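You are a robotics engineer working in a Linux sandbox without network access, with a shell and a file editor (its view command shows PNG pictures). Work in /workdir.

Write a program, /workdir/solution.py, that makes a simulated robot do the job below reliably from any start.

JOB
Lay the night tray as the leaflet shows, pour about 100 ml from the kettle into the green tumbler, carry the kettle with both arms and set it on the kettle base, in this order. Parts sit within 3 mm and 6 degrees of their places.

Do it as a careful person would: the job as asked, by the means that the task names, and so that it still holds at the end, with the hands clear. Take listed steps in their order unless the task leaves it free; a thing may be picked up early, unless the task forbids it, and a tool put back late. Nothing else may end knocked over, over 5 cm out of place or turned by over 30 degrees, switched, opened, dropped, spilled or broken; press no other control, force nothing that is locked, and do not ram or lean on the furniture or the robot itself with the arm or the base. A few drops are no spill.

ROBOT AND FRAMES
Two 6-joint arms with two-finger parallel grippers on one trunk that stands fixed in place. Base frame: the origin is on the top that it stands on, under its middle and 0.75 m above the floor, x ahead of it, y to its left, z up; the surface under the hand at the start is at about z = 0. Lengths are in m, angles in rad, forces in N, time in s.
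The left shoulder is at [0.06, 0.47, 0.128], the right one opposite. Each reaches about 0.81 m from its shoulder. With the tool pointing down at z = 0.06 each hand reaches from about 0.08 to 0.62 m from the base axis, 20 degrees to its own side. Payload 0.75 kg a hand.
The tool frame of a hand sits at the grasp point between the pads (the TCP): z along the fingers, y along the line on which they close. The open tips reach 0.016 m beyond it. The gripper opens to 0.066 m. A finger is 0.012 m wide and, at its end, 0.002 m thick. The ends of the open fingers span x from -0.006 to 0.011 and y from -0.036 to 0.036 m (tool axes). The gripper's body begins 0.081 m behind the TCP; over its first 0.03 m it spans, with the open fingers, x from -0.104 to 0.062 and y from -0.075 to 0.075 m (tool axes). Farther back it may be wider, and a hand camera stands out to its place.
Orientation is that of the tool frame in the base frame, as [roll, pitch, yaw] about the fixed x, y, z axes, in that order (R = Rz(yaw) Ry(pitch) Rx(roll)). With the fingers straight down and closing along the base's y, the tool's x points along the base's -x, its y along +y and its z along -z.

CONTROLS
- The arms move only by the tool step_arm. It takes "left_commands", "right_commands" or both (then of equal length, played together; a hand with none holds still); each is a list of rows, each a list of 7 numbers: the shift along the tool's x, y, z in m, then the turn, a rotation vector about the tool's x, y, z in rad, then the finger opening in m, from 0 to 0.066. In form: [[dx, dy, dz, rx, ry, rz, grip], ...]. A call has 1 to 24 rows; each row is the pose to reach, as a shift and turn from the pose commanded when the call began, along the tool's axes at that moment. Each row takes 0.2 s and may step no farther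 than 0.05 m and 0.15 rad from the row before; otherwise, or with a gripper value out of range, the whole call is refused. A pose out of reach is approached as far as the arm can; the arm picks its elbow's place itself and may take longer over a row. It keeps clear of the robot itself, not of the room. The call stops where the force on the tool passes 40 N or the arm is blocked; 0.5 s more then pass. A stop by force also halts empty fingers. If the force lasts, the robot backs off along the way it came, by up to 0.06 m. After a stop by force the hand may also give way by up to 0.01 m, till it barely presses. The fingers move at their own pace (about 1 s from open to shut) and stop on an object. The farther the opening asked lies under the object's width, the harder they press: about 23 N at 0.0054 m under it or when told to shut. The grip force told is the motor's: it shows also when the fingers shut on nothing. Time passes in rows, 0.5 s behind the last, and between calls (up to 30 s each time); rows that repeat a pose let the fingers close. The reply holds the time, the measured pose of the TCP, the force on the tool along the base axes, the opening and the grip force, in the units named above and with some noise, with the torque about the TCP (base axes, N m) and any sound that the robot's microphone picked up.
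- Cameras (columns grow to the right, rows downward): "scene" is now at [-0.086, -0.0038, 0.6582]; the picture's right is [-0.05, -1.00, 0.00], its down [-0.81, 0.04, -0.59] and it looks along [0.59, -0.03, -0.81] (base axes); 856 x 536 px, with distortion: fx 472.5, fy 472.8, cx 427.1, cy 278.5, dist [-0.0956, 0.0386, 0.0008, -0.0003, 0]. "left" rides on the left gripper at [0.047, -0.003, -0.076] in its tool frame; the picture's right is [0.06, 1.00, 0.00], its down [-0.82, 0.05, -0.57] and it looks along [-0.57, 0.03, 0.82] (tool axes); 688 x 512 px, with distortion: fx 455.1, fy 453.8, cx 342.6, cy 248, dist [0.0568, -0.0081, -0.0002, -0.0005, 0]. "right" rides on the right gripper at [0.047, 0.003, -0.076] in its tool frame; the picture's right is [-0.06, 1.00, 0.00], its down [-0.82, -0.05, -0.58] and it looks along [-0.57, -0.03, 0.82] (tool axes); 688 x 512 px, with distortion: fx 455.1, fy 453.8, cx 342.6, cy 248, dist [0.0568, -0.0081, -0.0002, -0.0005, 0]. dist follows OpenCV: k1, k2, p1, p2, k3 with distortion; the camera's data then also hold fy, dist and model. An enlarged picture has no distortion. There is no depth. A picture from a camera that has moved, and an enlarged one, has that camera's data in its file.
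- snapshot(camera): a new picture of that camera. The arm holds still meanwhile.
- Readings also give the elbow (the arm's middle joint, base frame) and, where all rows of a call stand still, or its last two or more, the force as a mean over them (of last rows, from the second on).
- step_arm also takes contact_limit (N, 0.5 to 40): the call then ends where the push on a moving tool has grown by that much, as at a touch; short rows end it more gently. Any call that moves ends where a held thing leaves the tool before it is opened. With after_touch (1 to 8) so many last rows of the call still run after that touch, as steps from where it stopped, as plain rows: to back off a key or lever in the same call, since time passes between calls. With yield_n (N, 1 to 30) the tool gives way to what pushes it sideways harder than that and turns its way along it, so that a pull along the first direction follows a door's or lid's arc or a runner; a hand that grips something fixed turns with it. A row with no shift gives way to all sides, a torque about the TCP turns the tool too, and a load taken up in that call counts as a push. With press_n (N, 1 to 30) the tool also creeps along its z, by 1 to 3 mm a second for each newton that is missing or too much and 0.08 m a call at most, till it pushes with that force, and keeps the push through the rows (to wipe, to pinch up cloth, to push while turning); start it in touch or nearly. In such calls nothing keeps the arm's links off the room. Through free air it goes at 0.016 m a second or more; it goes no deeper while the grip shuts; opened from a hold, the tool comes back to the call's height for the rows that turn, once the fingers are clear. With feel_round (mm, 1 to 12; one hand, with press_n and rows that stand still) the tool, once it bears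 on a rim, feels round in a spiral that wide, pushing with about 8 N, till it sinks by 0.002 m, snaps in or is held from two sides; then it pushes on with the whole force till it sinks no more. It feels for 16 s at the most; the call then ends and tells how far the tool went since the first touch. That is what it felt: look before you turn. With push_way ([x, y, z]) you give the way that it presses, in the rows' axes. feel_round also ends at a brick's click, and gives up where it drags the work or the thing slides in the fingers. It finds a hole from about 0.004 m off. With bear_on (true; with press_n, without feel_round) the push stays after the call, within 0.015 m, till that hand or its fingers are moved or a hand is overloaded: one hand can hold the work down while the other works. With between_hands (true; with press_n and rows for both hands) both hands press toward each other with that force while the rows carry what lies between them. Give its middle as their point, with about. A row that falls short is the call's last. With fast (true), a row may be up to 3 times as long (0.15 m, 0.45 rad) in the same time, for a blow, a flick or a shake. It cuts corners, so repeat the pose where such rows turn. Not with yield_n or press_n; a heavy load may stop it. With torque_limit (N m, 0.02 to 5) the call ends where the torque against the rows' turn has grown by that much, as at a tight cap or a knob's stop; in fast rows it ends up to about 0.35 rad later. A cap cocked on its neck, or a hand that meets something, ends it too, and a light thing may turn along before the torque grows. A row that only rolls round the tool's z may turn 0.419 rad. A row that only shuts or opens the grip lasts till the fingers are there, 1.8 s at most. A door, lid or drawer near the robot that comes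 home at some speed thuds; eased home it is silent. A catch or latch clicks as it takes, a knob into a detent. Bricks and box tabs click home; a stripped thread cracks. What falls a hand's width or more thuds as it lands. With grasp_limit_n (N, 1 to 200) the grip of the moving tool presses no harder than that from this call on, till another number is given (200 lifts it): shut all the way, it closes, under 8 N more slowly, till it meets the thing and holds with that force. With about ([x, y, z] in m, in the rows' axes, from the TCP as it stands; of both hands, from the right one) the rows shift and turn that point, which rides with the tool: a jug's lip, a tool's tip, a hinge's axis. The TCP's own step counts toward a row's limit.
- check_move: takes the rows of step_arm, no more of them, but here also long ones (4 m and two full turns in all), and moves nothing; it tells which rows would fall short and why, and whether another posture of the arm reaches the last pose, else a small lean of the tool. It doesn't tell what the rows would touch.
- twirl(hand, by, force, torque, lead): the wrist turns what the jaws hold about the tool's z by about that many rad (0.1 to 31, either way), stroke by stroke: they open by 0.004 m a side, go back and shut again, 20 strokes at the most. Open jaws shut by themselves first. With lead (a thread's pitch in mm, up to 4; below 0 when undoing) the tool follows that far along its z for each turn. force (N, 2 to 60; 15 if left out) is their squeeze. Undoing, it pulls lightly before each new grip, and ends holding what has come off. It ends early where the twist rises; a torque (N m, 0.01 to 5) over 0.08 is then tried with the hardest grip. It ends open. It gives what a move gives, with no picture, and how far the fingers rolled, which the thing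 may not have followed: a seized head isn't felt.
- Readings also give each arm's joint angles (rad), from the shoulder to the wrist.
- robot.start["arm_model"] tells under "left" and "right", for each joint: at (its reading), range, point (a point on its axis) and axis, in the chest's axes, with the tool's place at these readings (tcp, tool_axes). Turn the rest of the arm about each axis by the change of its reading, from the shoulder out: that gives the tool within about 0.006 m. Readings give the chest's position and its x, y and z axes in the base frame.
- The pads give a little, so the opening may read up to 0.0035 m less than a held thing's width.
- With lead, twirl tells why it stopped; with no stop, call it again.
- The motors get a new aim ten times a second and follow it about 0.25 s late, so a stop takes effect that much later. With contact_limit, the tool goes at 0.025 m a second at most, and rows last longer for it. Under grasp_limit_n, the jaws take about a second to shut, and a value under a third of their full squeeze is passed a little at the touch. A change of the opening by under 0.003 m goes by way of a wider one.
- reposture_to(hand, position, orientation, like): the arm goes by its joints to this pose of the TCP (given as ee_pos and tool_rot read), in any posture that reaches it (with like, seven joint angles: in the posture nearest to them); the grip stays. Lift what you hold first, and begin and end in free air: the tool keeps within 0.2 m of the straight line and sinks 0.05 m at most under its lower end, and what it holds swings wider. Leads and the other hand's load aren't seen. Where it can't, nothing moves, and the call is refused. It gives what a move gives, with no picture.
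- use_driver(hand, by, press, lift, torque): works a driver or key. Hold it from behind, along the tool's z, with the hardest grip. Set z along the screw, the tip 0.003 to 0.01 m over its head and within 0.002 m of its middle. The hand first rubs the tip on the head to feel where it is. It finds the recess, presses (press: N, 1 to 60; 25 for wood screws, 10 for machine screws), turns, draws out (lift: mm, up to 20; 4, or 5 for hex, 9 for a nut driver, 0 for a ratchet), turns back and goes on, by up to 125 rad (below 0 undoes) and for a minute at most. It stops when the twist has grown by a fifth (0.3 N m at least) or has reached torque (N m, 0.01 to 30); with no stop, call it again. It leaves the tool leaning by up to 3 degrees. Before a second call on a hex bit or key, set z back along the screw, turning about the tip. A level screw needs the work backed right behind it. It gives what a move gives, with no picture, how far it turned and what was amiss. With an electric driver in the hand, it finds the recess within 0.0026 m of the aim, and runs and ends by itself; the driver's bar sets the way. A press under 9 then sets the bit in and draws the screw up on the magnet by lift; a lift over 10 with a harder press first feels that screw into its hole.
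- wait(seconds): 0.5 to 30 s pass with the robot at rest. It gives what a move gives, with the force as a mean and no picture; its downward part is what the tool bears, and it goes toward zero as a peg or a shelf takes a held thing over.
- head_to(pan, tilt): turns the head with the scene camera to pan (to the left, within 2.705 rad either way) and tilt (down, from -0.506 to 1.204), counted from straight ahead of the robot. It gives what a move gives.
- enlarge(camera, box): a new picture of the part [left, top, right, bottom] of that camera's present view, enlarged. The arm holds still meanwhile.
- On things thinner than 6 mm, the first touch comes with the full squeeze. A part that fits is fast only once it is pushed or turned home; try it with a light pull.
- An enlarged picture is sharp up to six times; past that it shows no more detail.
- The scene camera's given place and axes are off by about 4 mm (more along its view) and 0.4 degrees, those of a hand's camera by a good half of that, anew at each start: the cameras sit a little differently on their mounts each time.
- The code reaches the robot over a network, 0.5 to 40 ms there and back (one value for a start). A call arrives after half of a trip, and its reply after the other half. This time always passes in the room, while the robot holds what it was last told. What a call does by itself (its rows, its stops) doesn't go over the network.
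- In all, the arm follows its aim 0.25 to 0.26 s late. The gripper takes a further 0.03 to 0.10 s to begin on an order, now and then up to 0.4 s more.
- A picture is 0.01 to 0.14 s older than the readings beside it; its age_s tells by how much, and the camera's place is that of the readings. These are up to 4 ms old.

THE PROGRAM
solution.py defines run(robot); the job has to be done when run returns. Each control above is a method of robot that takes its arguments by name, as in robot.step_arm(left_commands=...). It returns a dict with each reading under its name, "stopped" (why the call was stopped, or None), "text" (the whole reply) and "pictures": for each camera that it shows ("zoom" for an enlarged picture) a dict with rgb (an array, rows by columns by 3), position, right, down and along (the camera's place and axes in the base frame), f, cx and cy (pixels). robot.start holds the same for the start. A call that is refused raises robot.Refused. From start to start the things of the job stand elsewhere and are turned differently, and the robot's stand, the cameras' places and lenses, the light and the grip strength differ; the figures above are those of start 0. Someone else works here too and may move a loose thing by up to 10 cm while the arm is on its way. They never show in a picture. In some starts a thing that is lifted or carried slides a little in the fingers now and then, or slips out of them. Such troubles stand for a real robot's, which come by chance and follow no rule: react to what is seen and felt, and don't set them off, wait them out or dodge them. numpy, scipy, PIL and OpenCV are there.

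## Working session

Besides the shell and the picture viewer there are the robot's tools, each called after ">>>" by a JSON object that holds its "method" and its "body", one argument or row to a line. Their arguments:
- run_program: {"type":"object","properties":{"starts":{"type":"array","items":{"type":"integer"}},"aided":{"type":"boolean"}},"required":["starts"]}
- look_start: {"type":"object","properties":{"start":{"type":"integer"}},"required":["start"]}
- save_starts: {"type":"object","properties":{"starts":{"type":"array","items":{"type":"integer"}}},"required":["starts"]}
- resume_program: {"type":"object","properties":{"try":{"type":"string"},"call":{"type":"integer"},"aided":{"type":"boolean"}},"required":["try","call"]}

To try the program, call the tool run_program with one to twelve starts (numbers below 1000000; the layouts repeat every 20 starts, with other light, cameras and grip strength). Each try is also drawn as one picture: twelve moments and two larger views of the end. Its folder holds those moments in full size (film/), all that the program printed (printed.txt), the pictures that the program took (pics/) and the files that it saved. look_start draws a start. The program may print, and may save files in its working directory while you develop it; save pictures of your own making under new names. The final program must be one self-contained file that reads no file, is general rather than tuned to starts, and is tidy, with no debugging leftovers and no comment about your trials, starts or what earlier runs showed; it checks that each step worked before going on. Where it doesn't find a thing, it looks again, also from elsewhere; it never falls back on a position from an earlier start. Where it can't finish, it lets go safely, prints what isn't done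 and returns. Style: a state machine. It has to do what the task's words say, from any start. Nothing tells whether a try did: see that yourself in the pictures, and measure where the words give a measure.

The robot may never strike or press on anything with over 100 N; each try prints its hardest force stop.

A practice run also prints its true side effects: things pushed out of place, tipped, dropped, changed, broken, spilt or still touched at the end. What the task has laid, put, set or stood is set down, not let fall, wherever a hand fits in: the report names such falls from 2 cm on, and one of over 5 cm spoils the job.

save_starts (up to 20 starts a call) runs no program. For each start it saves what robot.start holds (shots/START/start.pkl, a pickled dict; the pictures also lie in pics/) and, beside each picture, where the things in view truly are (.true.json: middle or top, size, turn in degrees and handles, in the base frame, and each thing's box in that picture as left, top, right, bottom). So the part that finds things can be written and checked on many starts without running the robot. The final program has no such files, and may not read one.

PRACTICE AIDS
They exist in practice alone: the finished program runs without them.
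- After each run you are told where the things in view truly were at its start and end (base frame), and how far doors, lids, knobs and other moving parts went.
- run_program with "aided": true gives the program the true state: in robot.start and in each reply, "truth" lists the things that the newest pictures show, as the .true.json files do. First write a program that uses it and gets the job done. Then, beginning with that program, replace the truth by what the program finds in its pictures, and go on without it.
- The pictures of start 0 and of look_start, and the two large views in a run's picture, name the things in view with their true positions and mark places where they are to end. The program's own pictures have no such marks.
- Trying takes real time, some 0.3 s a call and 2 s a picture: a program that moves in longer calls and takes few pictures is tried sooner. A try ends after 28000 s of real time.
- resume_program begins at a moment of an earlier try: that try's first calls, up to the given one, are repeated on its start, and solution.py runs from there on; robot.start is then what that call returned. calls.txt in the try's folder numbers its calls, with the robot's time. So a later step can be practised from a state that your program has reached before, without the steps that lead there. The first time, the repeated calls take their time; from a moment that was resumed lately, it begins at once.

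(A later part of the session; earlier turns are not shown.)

```bash
cd /workdir; cat src/a_geometry.py src/b_robot.py
```

```text
"""Lay the night tray, pour 100 ml into its tumbler and set the kettle back with both arms.

Poses are 4 x 4 matrices in the base frame, and most geometry takes whole arrays of them.
"""
import collections
import enum
import functools
import itertools
import math

import cv2
import numpy as np
from scipy.sparse.csgraph import dijkstra
from scipy.spatial.transform import Rotation

MM = 1e-3
DEG = math.pi / 180
X, Y, Z = np.eye(3)


class Trouble(Exception):
    """A step did not work out."""


# ---------------------------------------------------------------------------------- geometry

def mm(*values):
    return np.array(values, float) * MM


def norm(v):
    return np.linalg.norm(v, axis=-1)


def unit(v):
    return v / (norm(v)[..., None] + 1e-12)


def dot(a, b):
    return (a * b).sum(-1)


def wrap(angle):
    return (angle + math.pi) % (2 * math.pi) - math.pi


def heading(v):
    return np.arctan2(v[..., 1], v[..., 0])


def shift(p):
    p = np.asarray(p, float)
    pose = np.tile(np.eye(4), p.shape[:-1] + (1, 1))
    pose[..., :3, 3] = p
    return pose


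def spin(axis, angle=1.0):
    """The pose that turns by the rotation vector axis * angle."""
    v = np.asarray(axis, float) * np.asarray(angle, float)[..., None]
    pose = shift(np.zeros(v.shape))
    pose[..., :3, :3] = Rotation.from_rotvec(v.reshape(-1, 3)).as_matrix().reshape(v.shape + (3,))
    return pose


def frame(origin, z, y):
    """The pose with this z axis and a y axis as near to y as can be."""
    z = unit(np.asarray(z, float))
    x = unit(np.cross(y, z))
    pose = shift(origin + 0 * x)
    pose[..., :3, :3] = np.stack([x, np.cross(z, x), z + 0 * x], -1)
    return pose


def origin(pose):
    return pose[..., :3, 3]


def turning(pose):
    """The pose without its shift."""
    return shift(-origin(pose)) @ pose


def inverse(pose):
    return np.swapaxes(turning(pose), -1, -2) @ shift(-origin(pose))


def about(point, motion):
    return shift(point) @ motion @ shift(-np.asarray(point))


def turned(pose, vectors):
    return vectors @ np.swapaxes(pose[..., :3, :3], -1, -2)


def placed(pose, points):
    points = np.asarray(points, float)
    return turned(pose, points) + (origin(pose) if points.ndim == 1 else origin(pose)[..., None, :])


def twist(x):
    """The pose of a shift x[:3] and a rotation vector x[3:]."""
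    return shift(x[..., :3]) @ spin(x[..., 3:])


def untwist(pose):
    turn = Rotation.from_matrix(pose[..., :3, :3].reshape(-1, 3, 3)).as_rotvec()
    return np.concatenate([origin(pose), turn.reshape(origin(pose).shape)], -1)


def between(a, b, count):
    """Poses on the straight way from a (left out) to b."""
    share = np.arange(1, count + 1) / count
    way = untwist(inverse(a) @ b)
    return a @ twist(share[:, None] * way)


def lean(pose):
    return np.arccos(np.clip(pose[..., 2, 2], -1, 1))


def levelled(pose):
    """The pose turned the short way until its z points up."""
    return shift(origin(pose)) @ spin(unit(np.cross(pose[..., :3, 2], Z)), lean(pose)) @ turning(pose)


def circle(count):
    angle = (np.arange(count) + 0.5) * 2 * math.pi / count
    return np.stack([np.cos(angle), np.sin(angle), 0 * angle], -1)


def lattice(low, high, spacing):
    """Points on the faces of a box."""
    axes = [np.linspace(a, b, 1 + max(1, math.ceil((b - a) / spacing))) for a, b in zip(low, high)]
    points = np.array(list(itertools.product(*axes)))
    return points[((points == low) | (points == high)).any(1)]


class Solid:
    """A box, or the upright cylinder that fills it."""

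    def __init__(self, low, high, is_round=False, pose=np.eye(4)):
        self.low, self.high, self.is_round, self.pose = np.array(low), np.array(high), is_round, pose

    def at(self, pose):
        return Solid(self.low, self.high, self.is_round, pose @ self.pose)

    def distance(self, points):
        half = (self.high - self.low) / 2
        local = np.abs(placed(inverse(self.pose), points) - self.low - half)
        if self.is_round:
            beyond = [np.hypot(local[..., 0], local[..., 1]) - half[0], local[..., 2] - half[2]]
        else:
            beyond = [local[..., k] - half[k] for k in range(3)]
        outside = np.sqrt(sum(np.maximum(b, 0) ** 2 for b in beyond))
        return outside + np.minimum(np.maximum.reduce(beyond), 0)

    def points(self, spacing=1.0):
        if not self.is_round:
            return placed(self.pose, lattice(self.low, self.high, spacing))
        half = (self.high - self.low) / 2
        heights = np.linspace(-half[2], half[2], 1 + math.ceil(2 * half[2] / spacing))
        rings = circle(20) * half[0] + heights[:, None, None] * Z
        return placed(self.pose, rings.reshape(-1, 3) + self.low + half)


def block(length, width, bottom, top, x=0, y=0):
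    """A box from measures in mm."""
    return Solid(mm(x - length / 2, y - width / 2, bottom), mm(x + length / 2, y + width / 2, top))


def drum(radius, bottom, top):
    """A cylinder from measures in mm."""
    return Solid(mm(-radius, -radius, bottom), mm(radius, radius, top), True)


def clearance(points, solids, radius=0.0, most=0.1):
    """The least distance from each set of balls to the solids, as far as it is under the most."""
    sets = points.reshape((-1,) + points.shape[-2:])
    middles = sets.mean(1)
    spans = norm(sets - middles[:, None]).max(1)
    least = np.full(len(sets), most + radius)
    for solid in solids:
        near = solid.distance(middles) - spans < least
        least[near] = np.minimum(least[near], solid.distance(sets[near]).min(1))
    return least.reshape(points.shape[:-2]) - radius


# ---------------------------------------------------------------------------------- the arms

UPPER_ARM, FOREARM, HAND = mm(59.55, 0, 300), 0.3, 0.1997
REACH = 0.594
JOINT_LOW = np.array([-2.0, -1.1, 0.25, -2.85, 0.22, -3.0])
JOINT_HIGH = np.array([2.0, 1.18, 2.75, 2.85, 2.14, 3.0])
OPEN = 0.066

# A joint rests off its aim by its give times its load, and trails it by its drag.
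GIVE = mm(6.3, 2.3, 1.6, 14, 10, 70)
DRAG = mm(0.8, 4.5, 1.2, 1.2, 1.5, 1.0)
DRAG_BY_LOAD = mm(0.5, 1.2, 0.8, 1, 1, 0)

# Cuts through a finger in mm: z, least x, greatest x, inner y and outer y beyond the half opening.
FINGER = np.array([(16, -4, 9, 0, 2), (5, -8, 11, 1, 7), (-6, -12, 13, 2, 13), (-19, -18, 16, 3, 20),
                   (-34, -25, 19, 5, 26), (-52, -33, 28, 7, 28), (-77, -33, 28, 7, 28)]) * MM
HAND_SOLIDS = [block(68, 150, -103, -77, x=-4), block(20, 20, -98, -78, x=53),
               block(82, 56, -142, -98, x=-79)]
HAND_HULL = [block(60, 122, -77, 16)] + HAND_SOLIDS
HAND_POINTS = np.vstack([solid.points(0.03) for solid in HAND_SOLIDS])
TRUNK = [drum(22, 0, 700), drum(45, 0, 30)] + [
    solid.at(shift([0.06, y, 0])) for y in (-0.47, 0.47) for solid in (drum(115, 0, 20), drum(65, 0, 160))]


def fingers(opening):
    """Corner points of both fingers in the tool frame, as [finger, cut, corner]."""
    z, x0, x1, inner, outer = FINGER.T
    one = np.stack([np.stack([x, y + opening / 2, z], -1) for x in (x0, x1) for y in (inner, outer)], 1)
    return np.stack([one, one * [1, -1, 1]])


def finger_points(opening):
    """Points on the outside of both fingers."""
    cuts = fingers(opening)
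    cuts = np.concatenate([cuts, (cuts[:, 1:] + cuts[:, :-1]) / 2], 1)
    return np.concatenate([cuts, cuts[:, :, 1::2].mean(2, keepdims=True)], 2).reshape(-1, 3)


def camera_pose(picture):
    """The camera's frame: x to the right, y downward and z along its view."""
    return frame(np.array(picture["position"]), picture["along"], picture["down"])


def ideal_links(q):
    """The frames of the six joints and of the tool, seen from the shoulder."""
    waist = spin(Z, q[..., 0])
    upper = waist @ spin(Y, q[..., 1])
    fore = upper @ shift(UPPER_ARM) @ spin(Y, q[..., 2] - math.pi / 2)
    rolled = fore @ shift(FOREARM * X) @ spin(X, q[..., 3])
    bent = rolled @ spin(Y, q[..., 4])
    hand = bent @ spin(X, q[..., 5])
    tool = hand @ shift(HAND * X) @ spin(Y, math.pi / 2)
    return np.stack([waist, upper, fore, rolled, bent, hand, tool], -3)


def ideal_joints(tool):
    """The joint angles that bring the tool there (wrist bent downward), and the arm's stretch."""
    wrist = origin(tool) - HAND * tool[..., :3, 2]
    upper, stretch = norm(UPPER_ARM), norm(wrist)
    crook = math.atan2(UPPER_ARM[0], UPPER_ARM[2])
    at_shoulder = np.arccos(np.clip((upper ** 2 + stretch ** 2 - FOREARM ** 2) / (2 * upper * stretch), -1, 1))
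    at_elbow = np.arccos(np.clip((upper ** 2 + FOREARM ** 2 - stretch ** 2) / (2 * upper * FOREARM), -1, 1))
    q0 = heading(wrist)
    q1 = np.arccos(wrist[..., 2] / stretch) - at_shoulder - crook
    q2 = math.pi - at_elbow + crook
    m = spin(Y, math.pi / 2 - q1 - q2) @ spin(Z, -q0) @ tool @ spin(Y, -math.pi / 2)
    return np.stack([q0, q1, q2, np.arctan2(m[..., 1, 0], -m[..., 2, 0]), np.arccos(np.clip(m[..., 0, 0], -1, 1)),
                     np.arctan2(m[..., 0, 1], m[..., 0, 2])], -1), stretch


class Arm:
    """One arm: what its motors read, where it truly is, and what it was last told."""

    def __init__(self, side):
        self.side = side
        self.sign = 1 if side == "right" else -1
        self.shoulder = shift([0.06, -0.47 * self.sign, 0.128])
        self.errors = np.zeros(18)  # of the joints' zeros, of the arm's mount and of its camera's mount
        self.q = self.reading = self.mount = self.told = self.aim = None
        self.way = np.ones(6)
        self.trim = np.zeros(6)
        self.load = np.zeros(3)
        self.grip = self.width = OPEN
        self.is_calibrated = False

    def read(self, reply):
        angles = np.array(reply[self.side + "_joint angles"])
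        self.q = angles[[0, 1, 3, 4, 5, 6]] * [self.sign, 1, 1, self.sign, 1, self.sign]
        self.refine(shift(reply[self.side + "_ee_pos"]) @ spin(
            Rotation.from_euler("xyz", reply[self.side + "_tool_rot"]).as_rotvec()))
        self.width = reply[self.side + "_grip_width"]

    def refine(self, reading):
        """The tool's pose is read more finely than the joints."""
        self.reading = reading
        exact = ideal_joints(inverse(self.shoulder) @ reading)[0]
        if np.abs(exact - self.q).max() < 0.03:
            self.q = exact

    def ideal_tool(self, q):
        return self.shoulder @ ideal_links(q)[..., 6, :, :]

    def links(self, q, errors=None):
        errors = self.errors if errors is None else errors
        return self.shoulder @ twist(errors[6:12]) @ ideal_links(q + errors[:6])

    def tool(self, q=None):
        return self.links(self.q if q is None else q)[..., 6, :, :]

    def camera(self, q, errors=None):
        errors = self.errors if errors is None else errors
        return self.links(q, errors)[..., 6, :, :] @ self.mount @ twist(errors[12:])

    def solids(self):
        """The arm as it stands, from the fingers to the upper arm."""
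        links = self.links(self.q)
        shoulder, elbow, wrist, tip = origin(links)[[0, 2, 3, 6]]
        limbs = [drum(38, 0, norm(b - a) / MM).at(frame(a, b - a, links[0, :3, 1]))
                 for a, b in ((wrist, (wrist + tip) / 2), (elbow, wrist), (shoulder, elbow))]
        return [solid.at(links[6]) for solid in HAND_HULL] + limbs

    def hulls(self):
        """Sets of points whose convex hulls cover the arm."""
        tips = placed(self.tool(), fingers(self.width).reshape(-1, 3)).reshape(2, -1, 3)
        return [*tips] + [solid.points() for solid in self.solids()[1:]]

    def solve(self, tool):
        """Joint readings for true tool poses, and how far (rad) they keep from the arm's limits."""
        q, stretch = ideal_joints(inverse(self.shoulder @ twist(self.errors[6:12])) @ tool)
        q = q - self.errors[:6]
        room = np.minimum(q - JOINT_LOW, JOINT_HIGH - q).min(-1)
        elbow_out = -np.sin(q[..., 1] + 0.2) * np.sin(q[..., 0]) * self.sign * 0.3
        return q, np.minimum.reduce([room, (REACH - stretch) * 10, (0.09 - elbow_out) * 10])

    def gaps(self, q, tips, solids, keep_out=()):
        """How far the arm, and points that ride with its tool, keep from the solids and the desk.

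        Only those points may enter what the arm has to keep out of."""
        links = self.links(q)
        shoulder, elbow, wrist, tip = (origin(links[..., k, :, :])[..., None, :] for k in (0, 2, 3, 6))
        limbs = [a + (b - a) * np.linspace(start, end, count)[:, None] for a, b, start, end, count in
                 ((wrist, tip, 0, 0.36, 3), (elbow, wrist, 0, 0.88, 8), (shoulder, elbow, 0.55, 0.85, 3))]
        tool, avoided = links[..., 6, :, :], [*solids, *keep_out]
        return np.minimum.reduce([
            np.minimum(clearance(points, others, radius), points[..., 2].min(-1) - radius) for points, others, radius in
            ((placed(tool, tips), solids, 0.0), (placed(tool, HAND_POINTS), avoided, 0.005),
             (np.concatenate(limbs, -2), avoided, 0.045))])

    def torques(self, q, load):
        """What the arm's weight and a load on its tool put on each joint."""
        links = np.moveaxis(self.links(q), -3, 0)
        at = origin(links)
        axes = np.array([links[k, ..., :3, axis] for k, axis in enumerate((2, 1, 1, 0, 1, 0))])
        torque = dot(np.cross(at[6] - at[:6], load), axes)
        for start, end, share, weight, joints in ((1, 2, 0.74, 7.8, 2), (2, 3, 0.49, 10.9, 3), (3, 6, 0.52, 11, 5)):
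            middle = at[start] + share * (at[end] - at[start])
            torque[:joints] += dot(np.cross(middle - at[:joints], -weight * Z), axes[:joints])
        return np.moveaxis(torque, 0, -1)

    def command(self, q):
        """The pose to ask for so that the soft joints go on to q."""
        moved = np.abs(q - self.aim) > 0.0015
        self.way = np.where(moved, np.sign(q - self.aim), self.way)
        self.aim = np.where(moved, q, self.aim)
        torque = self.torques(q, self.load)
        return self.ideal_tool(q + self.trim - GIVE * torque + self.way * (DRAG + DRAG_BY_LOAD * np.abs(torque)))

    def line(self, tool, step, start=None):
        """Joint readings along the straight way to a tool pose, in steps of about this length."""
        start = self.tool(self.aim) if start is None else start
        way = untwist(inverse(start) @ tool)
        count = max(1, math.ceil(max(norm(way[:3]), 0.2 * norm(way[3:])) / step))
        q, room = self.solve(between(start, tool, count))
        if room.min() < -0.1:
            raise Trouble(f"the {self.side} arm cannot reach along that line")
        return list(q)


class Rig:
    """Moves the arms along lists of joint readings."""

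    def __init__(self, robot):
        self.robot = robot
        self.left, self.right = self.arms = Arm("left"), Arm("right")
        self.take(robot.start)
        for arm in self.arms:
            arm.told, arm.aim = arm.reading, arm.q
            arm.mount = inverse(arm.reading) @ camera_pose(robot.start["pictures"][arm.side])

    def take(self, reply):
        self.reply = reply
        for arm in self.arms:
            arm.read(reply)

    def wait(self, seconds):
        self.take(self.robot.wait(seconds=seconds))

    def reposture(self, arm, q):
        """Goes by the joints; afterwards the commanded pose is known exactly."""
        pose = arm.ideal_tool(q)
        like = np.insert(q * [arm.sign, 1, 1, arm.sign, 1, arm.sign], 2, 0.0)
        self.take(self.robot.reposture_to(
            hand=arm.side, position=origin(pose).tolist(), like=like.tolist(),
            orientation=Rotation.from_matrix(pose[:3, :3]).as_euler("xyz").tolist()))
        arm.told, arm.aim = pose, q

    def play(self, paths, **options):
        """Runs {arm: list of joint readings}, one a row; the lists are equally long."""
        arms = list(paths)
        poses = [[arm.told for arm in arms]]
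        for step in zip(*paths.values()):
            targets = [arm.command(q) for arm, q in zip(arms, step)]
            ways = untwist(inverse(np.array(poses[-1])) @ np.array(targets))
            count = 1 + int(max(norm(ways[:, :3]).max() / 0.048, norm(ways[:, 3:]).max() / 0.14))
            poses += zip(*(between(a, b, count) for a, b in zip(poses[-1], targets)))
        poses = np.array(poses[1:])
        for part in np.array_split(poses, math.ceil(len(poses) / 24)):
            rows = {}
            for k, arm in enumerate(arms):
                steps = untwist(inverse(arm.told) @ part[:, k])
                rows[arm.side + "_commands"] = np.c_[steps, np.full(len(steps), arm.grip)].tolist()
                arm.told = part[-1, k]
            self.take(self.robot.step_arm(**rows, **options))
            if self.reply["stopped"]:
                for arm in arms:
                    arm.told, arm.aim = arm.reading, arm.q
                raise Trouble(self.reply["stopped"])

    def slide(self, arm, tool, step=0.012, **options):
        """Moves the tool straight to a pose."""
        self.play({arm: arm.line(tool, step)}, **options)

    def settle(self, arm, tool, back, tolerance=0.0013):
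        """Moves the tool to a pose, and comes anew from a step back until it no longer ends off to one side."""
        for attempt in range(4):
            if attempt:
                self.slide(arm, shift(back) @ tool, 0.006)
            self.slide(arm, tool, 0.003 if norm(origin(arm.tool()) - origin(tool)) < 0.02 else 0.006)
            miss = origin(arm.tool()) - origin(tool)
            short = unit(back) * dot(miss, unit(back))
            arm.trim += 0.6 * (arm.solve(shift(short) @ tool)[0] - arm.q).clip(-0.03, 0.03)
            if norm(miss - short) < tolerance:
                break

    def swing(self, goals):
        """Moves {arm: joint readings} evenly by the joints, starting and ending gently."""
        span = max(np.abs((q - arm.aim) * [1.6, 1.6, 1.2, 0.8, 0.9, 0.7]).max() for arm, q in goals.items())
        share = np.linspace(0, 1, 3 + int(span / 0.075))[1:]
        share -= 0.12 * np.sin(2 * math.pi * share)
        for arm in goals:
            arm.trim *= 0
        self.play({arm: [arm.aim + s * (q - arm.aim) for s in share] for arm, q in goals.items()})

    def set_grip(self, arms, opening, **options):
        """Moves only the fingers, and waits till they are there."""
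        for arm in arms:
            arm.grip = opening
        rows = {arm.side + "_commands": [[0, 0, 0, 0, 0, 0, opening]] * 3 for arm in arms}
        self.take(self.robot.step_arm(**rows, **options))
        for _ in range(4):
            before = [arm.width for arm in arms]
            self.wait(0.5)
            if max(abs(arm.width - width) for arm, width in zip(arms, before)) < 0.0006:
                break
```

```bash
cd /workdir; cat src/c_shapes.py src/d_vision.py src/e_things.py
```

```text
# ---------------------------------------------------------------------------------- shapes

class Shape:
    """The edges of a body, as rows: place, way, the normals of both faces, length, and 1 for a line
    that shows wherever it is in sight or 0 for one that shows only as part of the outline."""

    def __init__(self, *rows):
        rows = np.vstack(rows)
        self.points, self.ways, self.first, self.second = (rows[:, k:k + 3] for k in (0, 3, 6, 9))
        self.lengths, self.drawn = rows[:, 12], rows[:, 13] > 0
        self.middle = (self.points.min(0) + self.points.max(0)) / 2
        self.size = norm(self.points - self.middle).max()

    def shown(self, eye):
        """Which edge points show from this place."""
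        sight = unit(eye - self.points)
        first, second = dot(self.first, sight), dot(self.second, sight)
        return np.flatnonzero((first * second < 0) | (self.drawn & (np.maximum(first, second) > 0.15)))


def edge(start, end, first, second, drawn=True, spacing=3 * MM):
    count = max(1, round(norm(end - start) / spacing))
    places = start + (np.arange(count)[:, None] + 0.5) / count * (end - start)
    return np.c_[places, np.tile(np.r_[unit(end - start), first, second, norm(end - start) / count, drawn], (count, 1))]


def moved(rows, pose):
    return np.c_[placed(pose, rows[:, :3]), turned(pose, rows[:, 3:12].reshape(-1, 3)).reshape(-1, 9), rows[:, 12:]]


def oblong(length, width, x=0, y=0, steps=1):
    """Corners (mm) of a rectangle, and the ways they move as it swells; with steps it swells round."""
    corners = np.array([(x + a * length / 2, y + b * width / 2, 0) for a, b in ((1, 1), (-1, 1), (-1, -1), (1, -1))])
    if steps == 1:
        return corners, circle(4) * math.sqrt(2)
    angle = (np.arange(4)[:, None] + np.linspace(0, 1, steps)).ravel() * math.pi / 2
    return np.repeat(corners, steps, 0), np.stack([np.cos(angle), np.sin(angle), 0 * angle], -1)


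def disc(x=0, y=0):
    return np.tile([x, y, 0.0], (48, 1)), circle(48)


def skin(rings, drawn, spacing=3 * MM, is_recess=False):
    """The edges of a surface that joins rings of corner points."""
    around = np.roll(rings, -1, 1) - rings
    faces = unit(np.cross(around[:-1] + around[1:], np.diff(rings, axis=0)))
    axes = unit(np.cross(rings, around).sum(1))[:, None] + 0 * rings
    layers = [axes[0], *faces, faces[-1]] if is_recess else [-axes[0], *faces, axes[-1]]
    rows = []
    for j, k in np.ndindex(rings.shape[:2]):
        rows.append(edge(rings[j, k], rings[j, k] + around[j, k], layers[j][k], layers[j + 1][k], drawn[j], spacing))
        if j and not is_recess:
            sides = faces[j - 1, k - 1], faces[j - 1, k]
            rows.append(edge(rings[j - 1, k], rings[j, k], *sides, dot(*sides) < 0.75, spacing))
    return np.vstack(rows)


def loft(outline, profile, spacing=3 * MM):
    """The edges of an outline that is swollen by each (swell, height, drawn) of a profile in turn.
    A profile that runs downward makes a recess."""
    corners, ways = outline
    rings = np.array([corners + swell * ways + z * Z for swell, z, _ in profile]) * MM
    return skin(rings, [drawn for _, _, drawn in profile], spacing, profile[0][1] > profile[-1][1])


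def stripe(corners, normal, spacing=3 * MM):
    """A line through corners (mm) on a face."""
    return np.vstack([edge(mm(*a), mm(*b), normal, normal, True, spacing) for a, b in zip(corners, corners[1:])])


def holder_cheek(side):
    """One half of the card holder, without the edges that lie deep in the slot."""
    section = np.array([(0, 0, 0), (12, 0, 0), (12, 29.8, 0), (3.7, 29.8, 0), (1.6, 26.8, 0), (1.6, 13, 0)])
    rows = loft((section, 0 * section), [(0, -30, 1), (0, 30, 1)])
    rows = moved(rows, spin(Z, math.pi * side) @ frame(np.zeros(3), X, Z))
    x, y, z = np.abs(rows[:, :3]).T / MM
    return rows[(y > 1.7) | (z > 26.7) | ((x > 29.9) & ((z > 13) | (z < 0.1)))]


def card_shape():
    """The card and its printed border. Its short corners count more: seen edge on, only they tell where it is."""
    slab = loft(oblong(70.3, 2), [(0, 0, 1), (0, 60, 1)])
    return Shape(slab, *5 * [slab[np.abs(slab[:, 4]) > 0.9]], *(
        stripe([(-x, side, 4), (-x, side, z), (x, side, z), (x, side, 4)], side * Y)
        for side in (-1, 1) for x, z in ((31.8, 55.8), (32.6, 56.6))))


def handle_rings(course):
    """Oval rings along a course of (x, z, thickness, width) in mm."""
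    course = np.array(course) * MM
    middles = np.c_[course[:, 0], 0 * course[:, 0], course[:, 1]]
    oval = np.sign(circle(16)) * np.abs(circle(16)) ** 0.75
    return np.array([placed(frame(middle, way, Y), oval * [thickness / 2, width / 2, 0])
                     for middle, way, (thickness, width) in zip(middles, np.gradient(middles, axis=0), course[:, 2:])])


RECESS = [(0, 15, 1), (0, 5, 1)]
TRAY_SHAPE = Shape(
    loft(oblong(226, 96, steps=5), [(12, 0, 0), (12, 15, 1)], 8 * MM),
    loft(disc(-75, 0), [(27.2, 15, 1), (27.2, 5, 1)]), loft(disc(85, 26), [(20.8, 15, 1), (20.8, 5, 1)]),
    loft(oblong(45.7, 45.7, 8, 24), RECESS, 5 * MM), loft(oblong(61.3, 25.3, 50, -35), RECESS, 5 * MM))
BOARD_SHAPE = Shape(loft(oblong(250, 130, steps=5), [(10, 0, 0), (10, 8, 1)], 8 * MM))
LEAFLET_SHAPE = Shape(stripe([(-210, -98, 0), (210, -98, 0), (210, 45, 265), (-210, 45, 265), (-210, -98, 0)],
                             unit(mm(0, -265, 143)), 10 * MM))
HOLDER_SHAPE = Shape(holder_cheek(0), holder_cheek(1))
CARD_SHAPE = card_shape()
TIN_SHAPE = Shape(loft(oblong(37, 37, steps=4), [(1.5, 0, 0), (3.2, 0.8, 0), (4, 2.5, 0), (4, 52.6, 1), (4, 59.8, 0),
                                                 (3.4, 61.2, 0), (2, 61.8, 0)]))
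JAR_SHAPE = Shape(loft(disc(), [(17, 0, 0), (20, 3, 0), (20, 13.2, 1), (20, 27.4, 1), (20, 36, 1), (20, 44.3, 0),
                                (19, 45.3, 1)]))
TUMBLER_SHAPE = Shape(loft(disc(), [(25.5, 0, 0), (26, 0.5, 0), (29.3, 110, 1)]),
                      loft(disc(), [(26.6, 110, 1), (26.6, 109, 1)])[:48])

# The kettle's frame lies on the desk under its axis when it stands on its base; x points to the handle.
KETTLE_WALL = [(78.5, 26, 0), (78.5, 26.5, 1), (78, 60, 0), (74.5, 100, 0), (66, 140, 0), (57, 175, 0), (54, 188, 0),
               (53, 189, 0)]
HANDLE_COURSE = [(60, 190, 23, 41), (82, 189.5, 23, 40), (100, 184, 24, 38), (112, 171, 24, 36), (118.3, 150, 23, 35),
                 (119.7, 127, 23, 34), (118, 100, 22, 33), (112.7, 78.5, 22, 33), (104.3, 60, 22, 32), (93, 47, 22, 31)]
SPOUT = mm(-77.5, 0, 179.5)


def kettle_shape():
    """The steel wall (not where the handle's black spine covers it), the lid, the handle and the spout."""
    wall = loft(disc(), KETTLE_WALL, 8 * MM)[48:]
    lid = loft(disc(), [(50, 189, 1), (50, 188, 0)], 8 * MM)[:48]
    return Shape(wall[(wall[:, 0] < 0.04) | (np.abs(wall[:, 2] - 0.107) > 0.078)], lid,
                 skin(handle_rings(HANDLE_COURSE), [0] * 10, 5 * MM)[16:-16],
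                 stripe([(-50, -21, 181), SPOUT / MM, (-50, 21, 181)], Z))


KETTLE_SHAPE = kettle_shape()
BASE_SHAPE = Shape(loft(disc(), [(82, 0, 0), (83, 4, 0), (83, 10, 0), (79, 15, 0)], 8 * MM))
# ---------------------------------------------------------------------------------- pictures

class View:
    """A picture, the pose of its camera, and the parts of it that the robot or anything else hides."""

    def __init__(self, picture, arm=None):
        self.rgb = np.asarray(picture["rgb"], np.float32)
        self.focal = np.array([picture["f"], picture.get("fy", picture["f"])])
        self.centre = np.array([picture["cx"], picture["cy"]])
        self.lens = np.array(picture.get("dist", np.zeros(5)), float)
        self.pose = camera_pose(picture)
        self.arm = arm
        self.slack = 0.0  # how far the camera may be from where it is thought to be
        self.hidden = self.robot = np.zeros(self.rgb.shape[:2], np.uint8)
        self.blurs = {}
        self.desk_tint = np.zeros(3)

    def project(self, points):
        local = placed(inverse(self.pose), points)
        x, y = (local[..., k] / np.maximum(local[..., 2], 0.005) for k in (0, 1))
        k1, k2, p1, p2, k3 = self.lens
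        r = np.minimum(x * x + y * y, 2.0)
        swell = 1 + r * (k1 + r * (k2 + r * k3))
        return np.stack([x * swell + 2 * p1 * x * y + p2 * (r + 2 * x * x),
                         y * swell + 2 * p2 * x * y + p1 * (r + 2 * y * y)], -1) * self.focal + self.centre

    def rays(self, pixels):
        plain = ((np.asarray(pixels, float) - self.centre) / self.focal).reshape(-1, 1, 2)
        plain = cv2.undistortPoints(plain, np.eye(3), self.lens)[:, 0]
        return turned(self.pose, np.c_[plain, np.ones(len(plain))])

    def on_level(self, pixels, z):
        rays, eye = self.rays(pixels), origin(self.pose)
        return eye + rays * (z - eye[2]) / np.minimum(rays[:, 2:], -0.01)

    def grain(self, points):
        """The width of a pixel at these points."""
        return placed(inverse(self.pose), points)[..., 2] / self.focal[0]

    def cover(self, points, margin=0.0, mask=None):
        """Marks in a mask what lies behind the convex hull of the points."""
        mask = np.zeros_like(self.robot) if mask is None else mask
        points = points[self.grain(points) * self.focal[0] > 0.008]
        if len(points) > 2:
            hull = cv2.convexHull(self.project(points).clip(-4000, 4000).astype(np.int32))
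            cv2.fillConvexPoly(mask, hull, 1)
            cv2.polylines(mask, [hull], True, 1, int(np.clip(2 * margin / self.grain(points).max(), 1, 200)))
        return mask

    def hide(self, points, margin=0.002):
        self.cover(points, margin, self.hidden)

    def in_sight(self, pixels):
        u, v = np.rint(pixels).astype(int).T
        height, width = self.hidden.shape
        inside = (u > 2) & (u < width - 3) & (v > 2) & (v < height - 3)
        return inside & (self.hidden[v.clip(0, height - 1), u.clip(0, width - 1)] == 0)

    def sample(self, pixels, blur):
        blur = round(2 * blur) / 2
        if blur not in self.blurs:
            self.blurs[blur] = cv2.GaussianBlur(self.rgb, (0, 0), blur)
        pixels = pixels.astype(np.float32)
        return cv2.remap(self.blurs[blur], pixels[..., 0], pixels[..., 1], cv2.INTER_LINEAR,
                         borderMode=cv2.BORDER_REPLICATE)

    def tints(self, pixels):
        red, green, blue = np.moveaxis(np.log(self.sample(pixels, 1.0) + 4), -1, 0)
        return np.stack([red - green, blue - green, green], -1) - self.desk_tint

    def outline(self, shape, pose):
        """The shape's edge points that face the camera: places, pixels, normals in the picture, lengths."""
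        chosen = shape.shown(placed(inverse(pose), origin(self.pose)))
        points = placed(pose, shape.points[chosen])
        pixels = self.project(points)
        along = (self.project(points + 1e-4 * turned(pose, shape.ways[chosen])) - pixels) / 1e-4
        lengths = shape.lengths[chosen] * np.minimum(norm(along) * self.grain(points), 1)
        return points, pixels, unit(along[:, ::-1] * [-1, 1]), lengths

    def steps(self, pixels, normals, reach):
        """The three clearest steps in colour across each pixel: how far off they are, and how clear (0 to 1)."""
        stride = max(0.5, reach / 16)
        offsets = np.arange(-18, 19) * stride
        across = pixels[:, None] + normals[:, None] * offsets[:, None]
        beside = (normals[:, ::-1] * [-1, 1])[:, None] * max(1.5, 2 * stride)
        colours = sum(self.sample(across + k * beside, max(0.8, 0.8 * stride)) for k in (-1, 0, 1)) / 3
        rise = norm(colours[:, 2:] - colours[:, :-2]) / (2 * math.sqrt(stride))
        before, here, after = rise[:, :-2], rise[:, 1:-1], rise[:, 2:]
        peaks = np.where((here > before) & (here >= after), here, 0)
        exact = offsets[2:-2] + 0.5 * stride * (before - after) / np.minimum(before - 2 * here + after, -1e-6)
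        clear = peaks / (colours[:, 2:-2].mean(-1) + 25)
        best = np.argsort(-clear, 1)[:, :3]
        clear = np.take_along_axis(clear, best, 1)
        return np.take_along_axis(exact, best, 1), clear ** 2 / (clear ** 2 + 0.02 ** 2 + (0.3 * clear[:, :1]) ** 2)


class Match:
    """A shape's pose, fitted to its edges in one view or more.

    spread says how far (m, rad) the pose may lie from the guess, about the shape's middle and along the
    axes. Edge points under the floor are left out. The first of the reaches is how far edges are sought."""

    def __init__(self, shape, guess, views, spread, reaches, floor=-1.0, axes=np.eye(4)):
        self.shape, self.pose, self.views, self.floor = shape, guess, views, floor
        self.state = np.zeros(6 + 3 * len(views))
        spreads = np.r_[np.broadcast_to(spread[0], 3), np.broadcast_to(spread[1], 3),
                        np.repeat([view.slack + 1e-6 for view in views], 3)]
        self.prior = np.diag(spreads ** -2.0)
        basis = np.kron(np.eye(2), axes[:3, :3])
        self.prior[:6, :6] = basis @ self.prior[:6, :6] @ basis.T
        self.quality = self.worth = self.seen = 0.0
        self.information = np.zeros((6, 6))
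        for reach in reaches:
            sightings = [self.sight(k, reach) for k in range(len(views))]
            sightings = [sighting for sighting in sightings if sighting]
            if not sightings:
                break
            self.improve(*map(np.concatenate, zip(*sightings)), reach)

    def pose_in(self, k):
        """The pose as view k has it."""
        return shift(self.state[6 + 3 * k:9 + 3 * k]) @ self.pose

    def anchor_views(self):
        """Moves the cameras so that all views agree on the shape's place."""
        for view, offset in zip(self.views, self.state[6:].reshape(-1, 3)):
            view.pose, view.slack = shift(-offset) @ view.pose, min(view.slack, 0.0004)

    def sight(self, k, reach):
        """How each edge point in view k moves with the state, and where edges lie across it (m)."""
        view, pose = self.views[k], self.pose_in(k)
        outline = view.outline(self.shape, pose)
        keep = view.in_sight(outline[1]) & (outline[0][:, 2] > self.floor) & (view.grain(outline[0]) > 0)
        if keep.sum() < 8:
            return None
        points, pixels, normals, lengths = (values[keep] for values in outline)
        grain = view.grain(points)
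        offsets, clear = view.steps(pixels, normals, reach / np.median(grain))
        pull = np.stack([dot(view.project(points + 1e-4 * axis) - pixels, normals) for axis in (X, Y, Z)], -1)
        pull *= grain[:, None] / 1e-4
        slopes = np.zeros((len(points), len(self.state)))
        slopes[:, :3] = slopes[:, 6 + 3 * k:9 + 3 * k] = pull
        slopes[:, 3:6] = np.cross(points - placed(pose, self.shape.middle), pull)
        return slopes, offsets * grain[:, None], clear, lengths, np.hypot(0.45 * grain, 0.0002)

    def improve(self, slopes, offsets, clear, lengths, noise, reach):
        change = np.zeros(len(self.state))
        for width in np.geomspace(0.6 * reach, 0.2 * reach, 7):
            width = np.maximum(width, 1.5 * noise)
            votes = clear / (1 + ((offsets - (slopes @ change)[:, None]) / width[:, None]) ** 2) ** 2
            best = np.arange(len(votes)), votes.argmax(1)
            weights = votes[best] * lengths / 0.006 / np.maximum(noise, 0.3 * width) ** 2
            normal = slopes.T @ (slopes * weights[:, None])
            change = np.linalg.solve(normal + self.prior, slopes.T @ (weights * offsets[best]) - self.prior @ self.state)
        self.state += change
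        self.pose = about(placed(self.pose, self.shape.middle), twist(change[:6])) @ self.pose
        self.information = normal[:6, :6]
        misses = (offsets - (slopes @ change)[:, None]) / (2.5 * noise[:, None])
        self.seen = lengths.sum()
        self.quality = (clear * np.exp(-misses ** 2)).max(1) @ lengths / self.seen


def search(view, shape, poses, reach, floor=-1.0):
    """Slides each pose at its height to where its edges fit the picture best; gives the poses, best first."""
    grain = float(view.grain(placed(poses[0], shape.middle)))
    scale = min(1.0, grain / max(0.0012, shape.size / 45))
    small = cv2.resize(view.rgb, None, fx=scale, fy=scale, interpolation=cv2.INTER_AREA)
    small = cv2.GaussianBlur(np.log(small + 25), (0, 0), 0.7)
    du, dv = (cv2.Sobel(small, -1, *order, scale=0.125) for order in ((1, 0), (0, 1)))
    hidden = cv2.resize(view.hidden, small.shape[1::-1], interpolation=cv2.INTER_NEAREST) > 0
    whole, maps = (du ** 2 + dv ** 2).sum(-1), []
    for angle in np.arange(8) * math.pi / 8:
        part = ((du * math.cos(angle) + dv * math.sin(angle)) ** 2).sum(-1)
        clear = (part / (whole + 0.03 ** 2)) ** 2
        clear = cv2.GaussianBlur(clear, (0, 0), 1.0) - 0.5 * cv2.blur(clear, (15, 15))
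        maps.append(np.where(hidden, 0.1, clear))
    span = math.ceil(reach * scale / grain)
    padded = np.pad(np.array(maps, np.float32), [(0, 0)] + 2 * [(2 * span + 1, 2 * span + 1)], constant_values=0.1)
    windows = np.lib.stride_tricks.sliding_window_view(padded, (2 * span + 1, 2 * span + 1), (1, 2))
    found = []
    for pose in poses:
        points, pixels, normals, lengths = view.outline(shape, pose)
        u, v = (np.rint((pixels + 0.5) * scale - 0.5).astype(int) + span + 1).clip(0, np.array(windows.shape[2:0:-1]) - 1).T
        lengths = lengths * (points[:, 2] > floor)
        scores = np.tensordot(lengths / (lengths.sum() + 1e-9), windows[np.rint(heading(normals) * 8 / math.pi).astype(int) % 8, v, u], 1)
        slide = (np.array(np.unravel_index(scores.argmax(), scores.shape))[::-1] - span) / scale
        middle = placed(pose, shape.middle)
        found.append((scores.max(), shift(view.on_level(view.project(middle) + slide, middle[2])[0] - middle) @ pose))
    return [pose for _, pose in sorted(found, key=lambda pair: -pair[0])]
# ---------------------------------------------------------------------------------- the things

RACK = shift(mm(85, 40, 8))


def yaws(last, step, first=0):
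    return spin(Z, np.arange(first, last, step) * DEG)


def combined(first, second):
    return (np.array(first)[:, None] @ np.array(second)[None]).reshape(-1, 4, 4)


def grasp(height, pitch, yaw):
    """A tool pose in a part's frame: from above, closing along y, and pitched about that line."""
    return spin(Z, yaw * DEG) @ frame(mm(0, 0, height), -Z, Y) @ spin(Y, pitch * DEG)


class Thing:
    """Something to be found; its stances are the ways it may be turned.

    Its coats are (lowest height in mm, tint, spread), from the bottom up. A tint is log(red / green),
    log(blue / green) and log(green), counted from the desk's."""

    looseness = ([0.006, 0.006, 0.001], [0.002, 0.002, 0.06])  # how far a fit may move and turn it

    def __init__(self, name, shape, solids, coats, stances, is_flat=False):
        self.name, self.shape, self.body, self.stances, self.is_flat = name, shape, solids, stances, is_flat
        self.coat_heights, self.tints, self.spreads = map(np.array, zip(*coats))
        self.points = np.vstack([solid.points(0.02) for solid in solids])
        self.pose = None

    def solids(self):
        return [] if self.pose is None else [solid.at(self.pose) for solid in self.body]

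    def middle(self):
        return placed(self.pose, self.shape.middle)

    def likeness(self, tints, coat):
        return np.exp(-0.5 * norm((tints - self.tints[coat]) / self.spreads[coat]) ** 2)

    def resting(self, spot, stances):
        """Poses on the desk with the middle over a spot."""
        return shift((spot - placed(stances, self.shape.middle)) * [1, 1, 0]) @ stances


class Part(Thing):
    """A thing that belongs on the tray.

    place: its pose on the tray; turns: the turns that leave it the same; grasps: (cost, tool pose);
    depth: how deep it sits in its recess; tip: the rotation vector that lowers one corner into it."""

    looseness = ([0.004, 0.004, 0.0005], 0.05)

    def __init__(self, name, shape, solid, coats, stances, place, turns, grasps, depth, tip):
        super().__init__(name, shape, [solid], coats, stances)
        self.place, self.turns, self.tip = shift(mm(*place)), turns, np.array(tip) * DEG
        self.depth = depth * MM
        self.grasp_costs, self.grasps = map(np.array, zip(*grasps))
        self.is_round, self.can_stand = solid.is_round, solid.high[1] > 0.005

    def resting(self, spot, stances):
        """Poses with the middle over a spot and the lowest point at the spot's height."""
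        poses = super().resting(spot, stances)
        poses[:, 2, 3] += spot[2] - placed(poses, self.shape.points)[..., 2].min(1)
        return poses

    def width(self, grasp):
        """What the fingers close on."""
        return norm(2 * self.body[0].high[:2] * grasp[..., :2, 1])

    def opening(self, grasp):
        return np.minimum(self.width(grasp) + 0.017, OPEN)

    def way_in(self, seat):
        """Poses that lead into a recess: tipped above it, one corner dipped in, that corner against the
        walls, upright, and pressed home."""
        toward = unit(np.cross(self.tip, Z))
        if not self.is_round:
            toward = np.sign(toward)
        tipped = about(toward * self.body[0].high, spin(self.tip))
        steps = ((-2.5, self.depth / MM + 8, tipped), (-2.5, self.depth / MM - 3.7, tipped),
                 (2, self.depth / MM - 3.7, tipped), (1.6, 4, np.eye(4)), (0.6, -2.5, np.eye(4)))
        return [seat @ shift((aside * toward + rise * Z) * MM) @ pose for aside, rise, pose in steps]


def is_near(pose, other, distance=0.0027, angle=5.5 * DEG):
    way = untwist(inverse(other) @ pose)
    return (norm(way[..., :3]) < distance) & (norm(way[..., 3:]) < angle)


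def pitched(height, pitches, cost=0.0, yaw=0):
    """Grasps at one height, pitched either way."""
    return [(cost, grasp(height, pitch, yaw)) for pitch in sorted({*pitches, *-np.array(pitches)})]


def make_things():
    """The leaflet, the board, the tray, the kettle, and the parts in the leaflet's order."""
    level = [np.eye(4)]
    leaning = level + [spin(way, angle * DEG) for angle, count in ((11, 6), (22, 10)) for way in circle(count)]
    fallen, inverted = [spin(Y, math.pi / 2)], [spin(Y, math.pi)]
    round_stances = np.concatenate([leaning, combined(yaws(360, 15), fallen), inverted])
    tin_stances = np.concatenate([combined(leaning + inverted, yaws(90, 10)), combined(yaws(360, 10), fallen)])
    rocked = level + [spin(axis, sign * angle * DEG) for axis, angle in ((X, 18), (Y, 11)) for sign in (-1, 1)]
    holder_stances = np.concatenate([combined(yaws(180, 9), rocked + inverted),
                                     combined(yaws(360, 10), [spin(X, math.pi / 2)] + fallen)])
    steep, flat = range(0, 61, 10), range(45, 151, 15)
    leaves = [block(420, 60, 0, 301, y=30).at(shift(mm(0, -98, 0)) @ spin(X, -28.4 * DEG)), block(420, 76, 0, 240, y=58)]
    kettle_solids = [drum(84, 0, 85), drum(76, 85, 130), drum(68, 130, 170), drum(58, 170, 201),
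                     block(30, 30, 150, 185, x=-63), block(75, 40, 165, 205, x=85), block(30, 36, 30, 180, x=118)]
    honey = (0.3, -0.7, -0.25), (0.11, 0.3, 0.45)
    return [
        Thing("leaflet", LEAFLET_SHAPE, leaves, [(0, (-0.11, 0.22, 0.85), (0.06, 0.08, 0.3))], yaws(-50, 4, -130)),
        Thing("board", BOARD_SHAPE, [block(270, 150, 0, 8), block(84, 18, 0, 22, 85, 40)],
              [(0, (-0.38, 0.41, 0.4), (0.08, 0.08, 0.4))], yaws(0, 4, -180), True),
        Thing("tray", TRAY_SHAPE, [block(250, 120, 0, 15)], [(0, (0.07, -0.2, 0.67), (0.06, 0.09, 0.3))],
              yaws(360, 4), True),
        Thing("kettle", KETTLE_SHAPE, kettle_solids, [(0, (-0.03, 0.0, -1.2), (0.12, 0.25, 0.6))], yaws(360, 10)),
        Part("card holder", HOLDER_SHAPE, block(60, 24, 0, 30), [(0, (0.33, -0.1, -0.35), (0.11, 0.18, 0.6))],
             holder_stances, (50, -35, 5), yaws(360, 180),
             pitched(30, steep[:5]) + pitched(20, flat, 0.3) + pitched(17, flat, 1.0, 90), 10, (-9, 4, 0)),
        Part("card", CARD_SHAPE, block(70, 2, 0, 60), [(0, (-0.15, 0.27, 0.45), (0.05, 0.07, 0.35))],
             yaws(-30, 5, -150), (50, -35, 18.6), yaws(360, 360),
             [pair for yaw in (0, 180) for pair in pitched(46, steep[:4], 0.8, yaw) + pitched(46, (40, 50, 60, 70), 0.0, yaw)],
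             16.4, (0, 0, 0)),
        Part("tin", TIN_SHAPE, block(45, 45, 0, 62),
             [(0, (0.02, -0.75, 0.2), (0.07, 0.22, 0.5)), (52, (-0.12, 0.24, 0.85), (0.06, 0.12, 0.45))],
             tin_stances, (8, 24, 5), yaws(360, 90),
             pitched(46, steep) + pitched(34, flat, 0.2) + pitched(17, flat[1:6], 1.0), 10, (-5, 5, 0)),
        Part("honey jar", JAR_SHAPE, drum(20, 0, 45), [(0, *honey), (36, (0.04, -0.45, 0.6), (0.07, 0.16, 0.5))],
             round_stances, (85, 26, 5), yaws(360, 15),
             pitched(34, steep) + pitched(25, flat, 0.3) + pitched(14, flat[2:5], 1.0), 10, (0, 8, 0)),
        Part("tumbler", TUMBLER_SHAPE, drum(28.5, 0, 110), [(0, (-0.4, -0.12, -0.05), (0.13, 0.17, 0.5))],
             round_stances, (-75, 0, 5), yaws(360, 15),
             pitched(88, steep[:5]) + pitched(62, flat, 0.3) + pitched(28, flat[3:], 0.6), 10, (0, 7, 0))]
```

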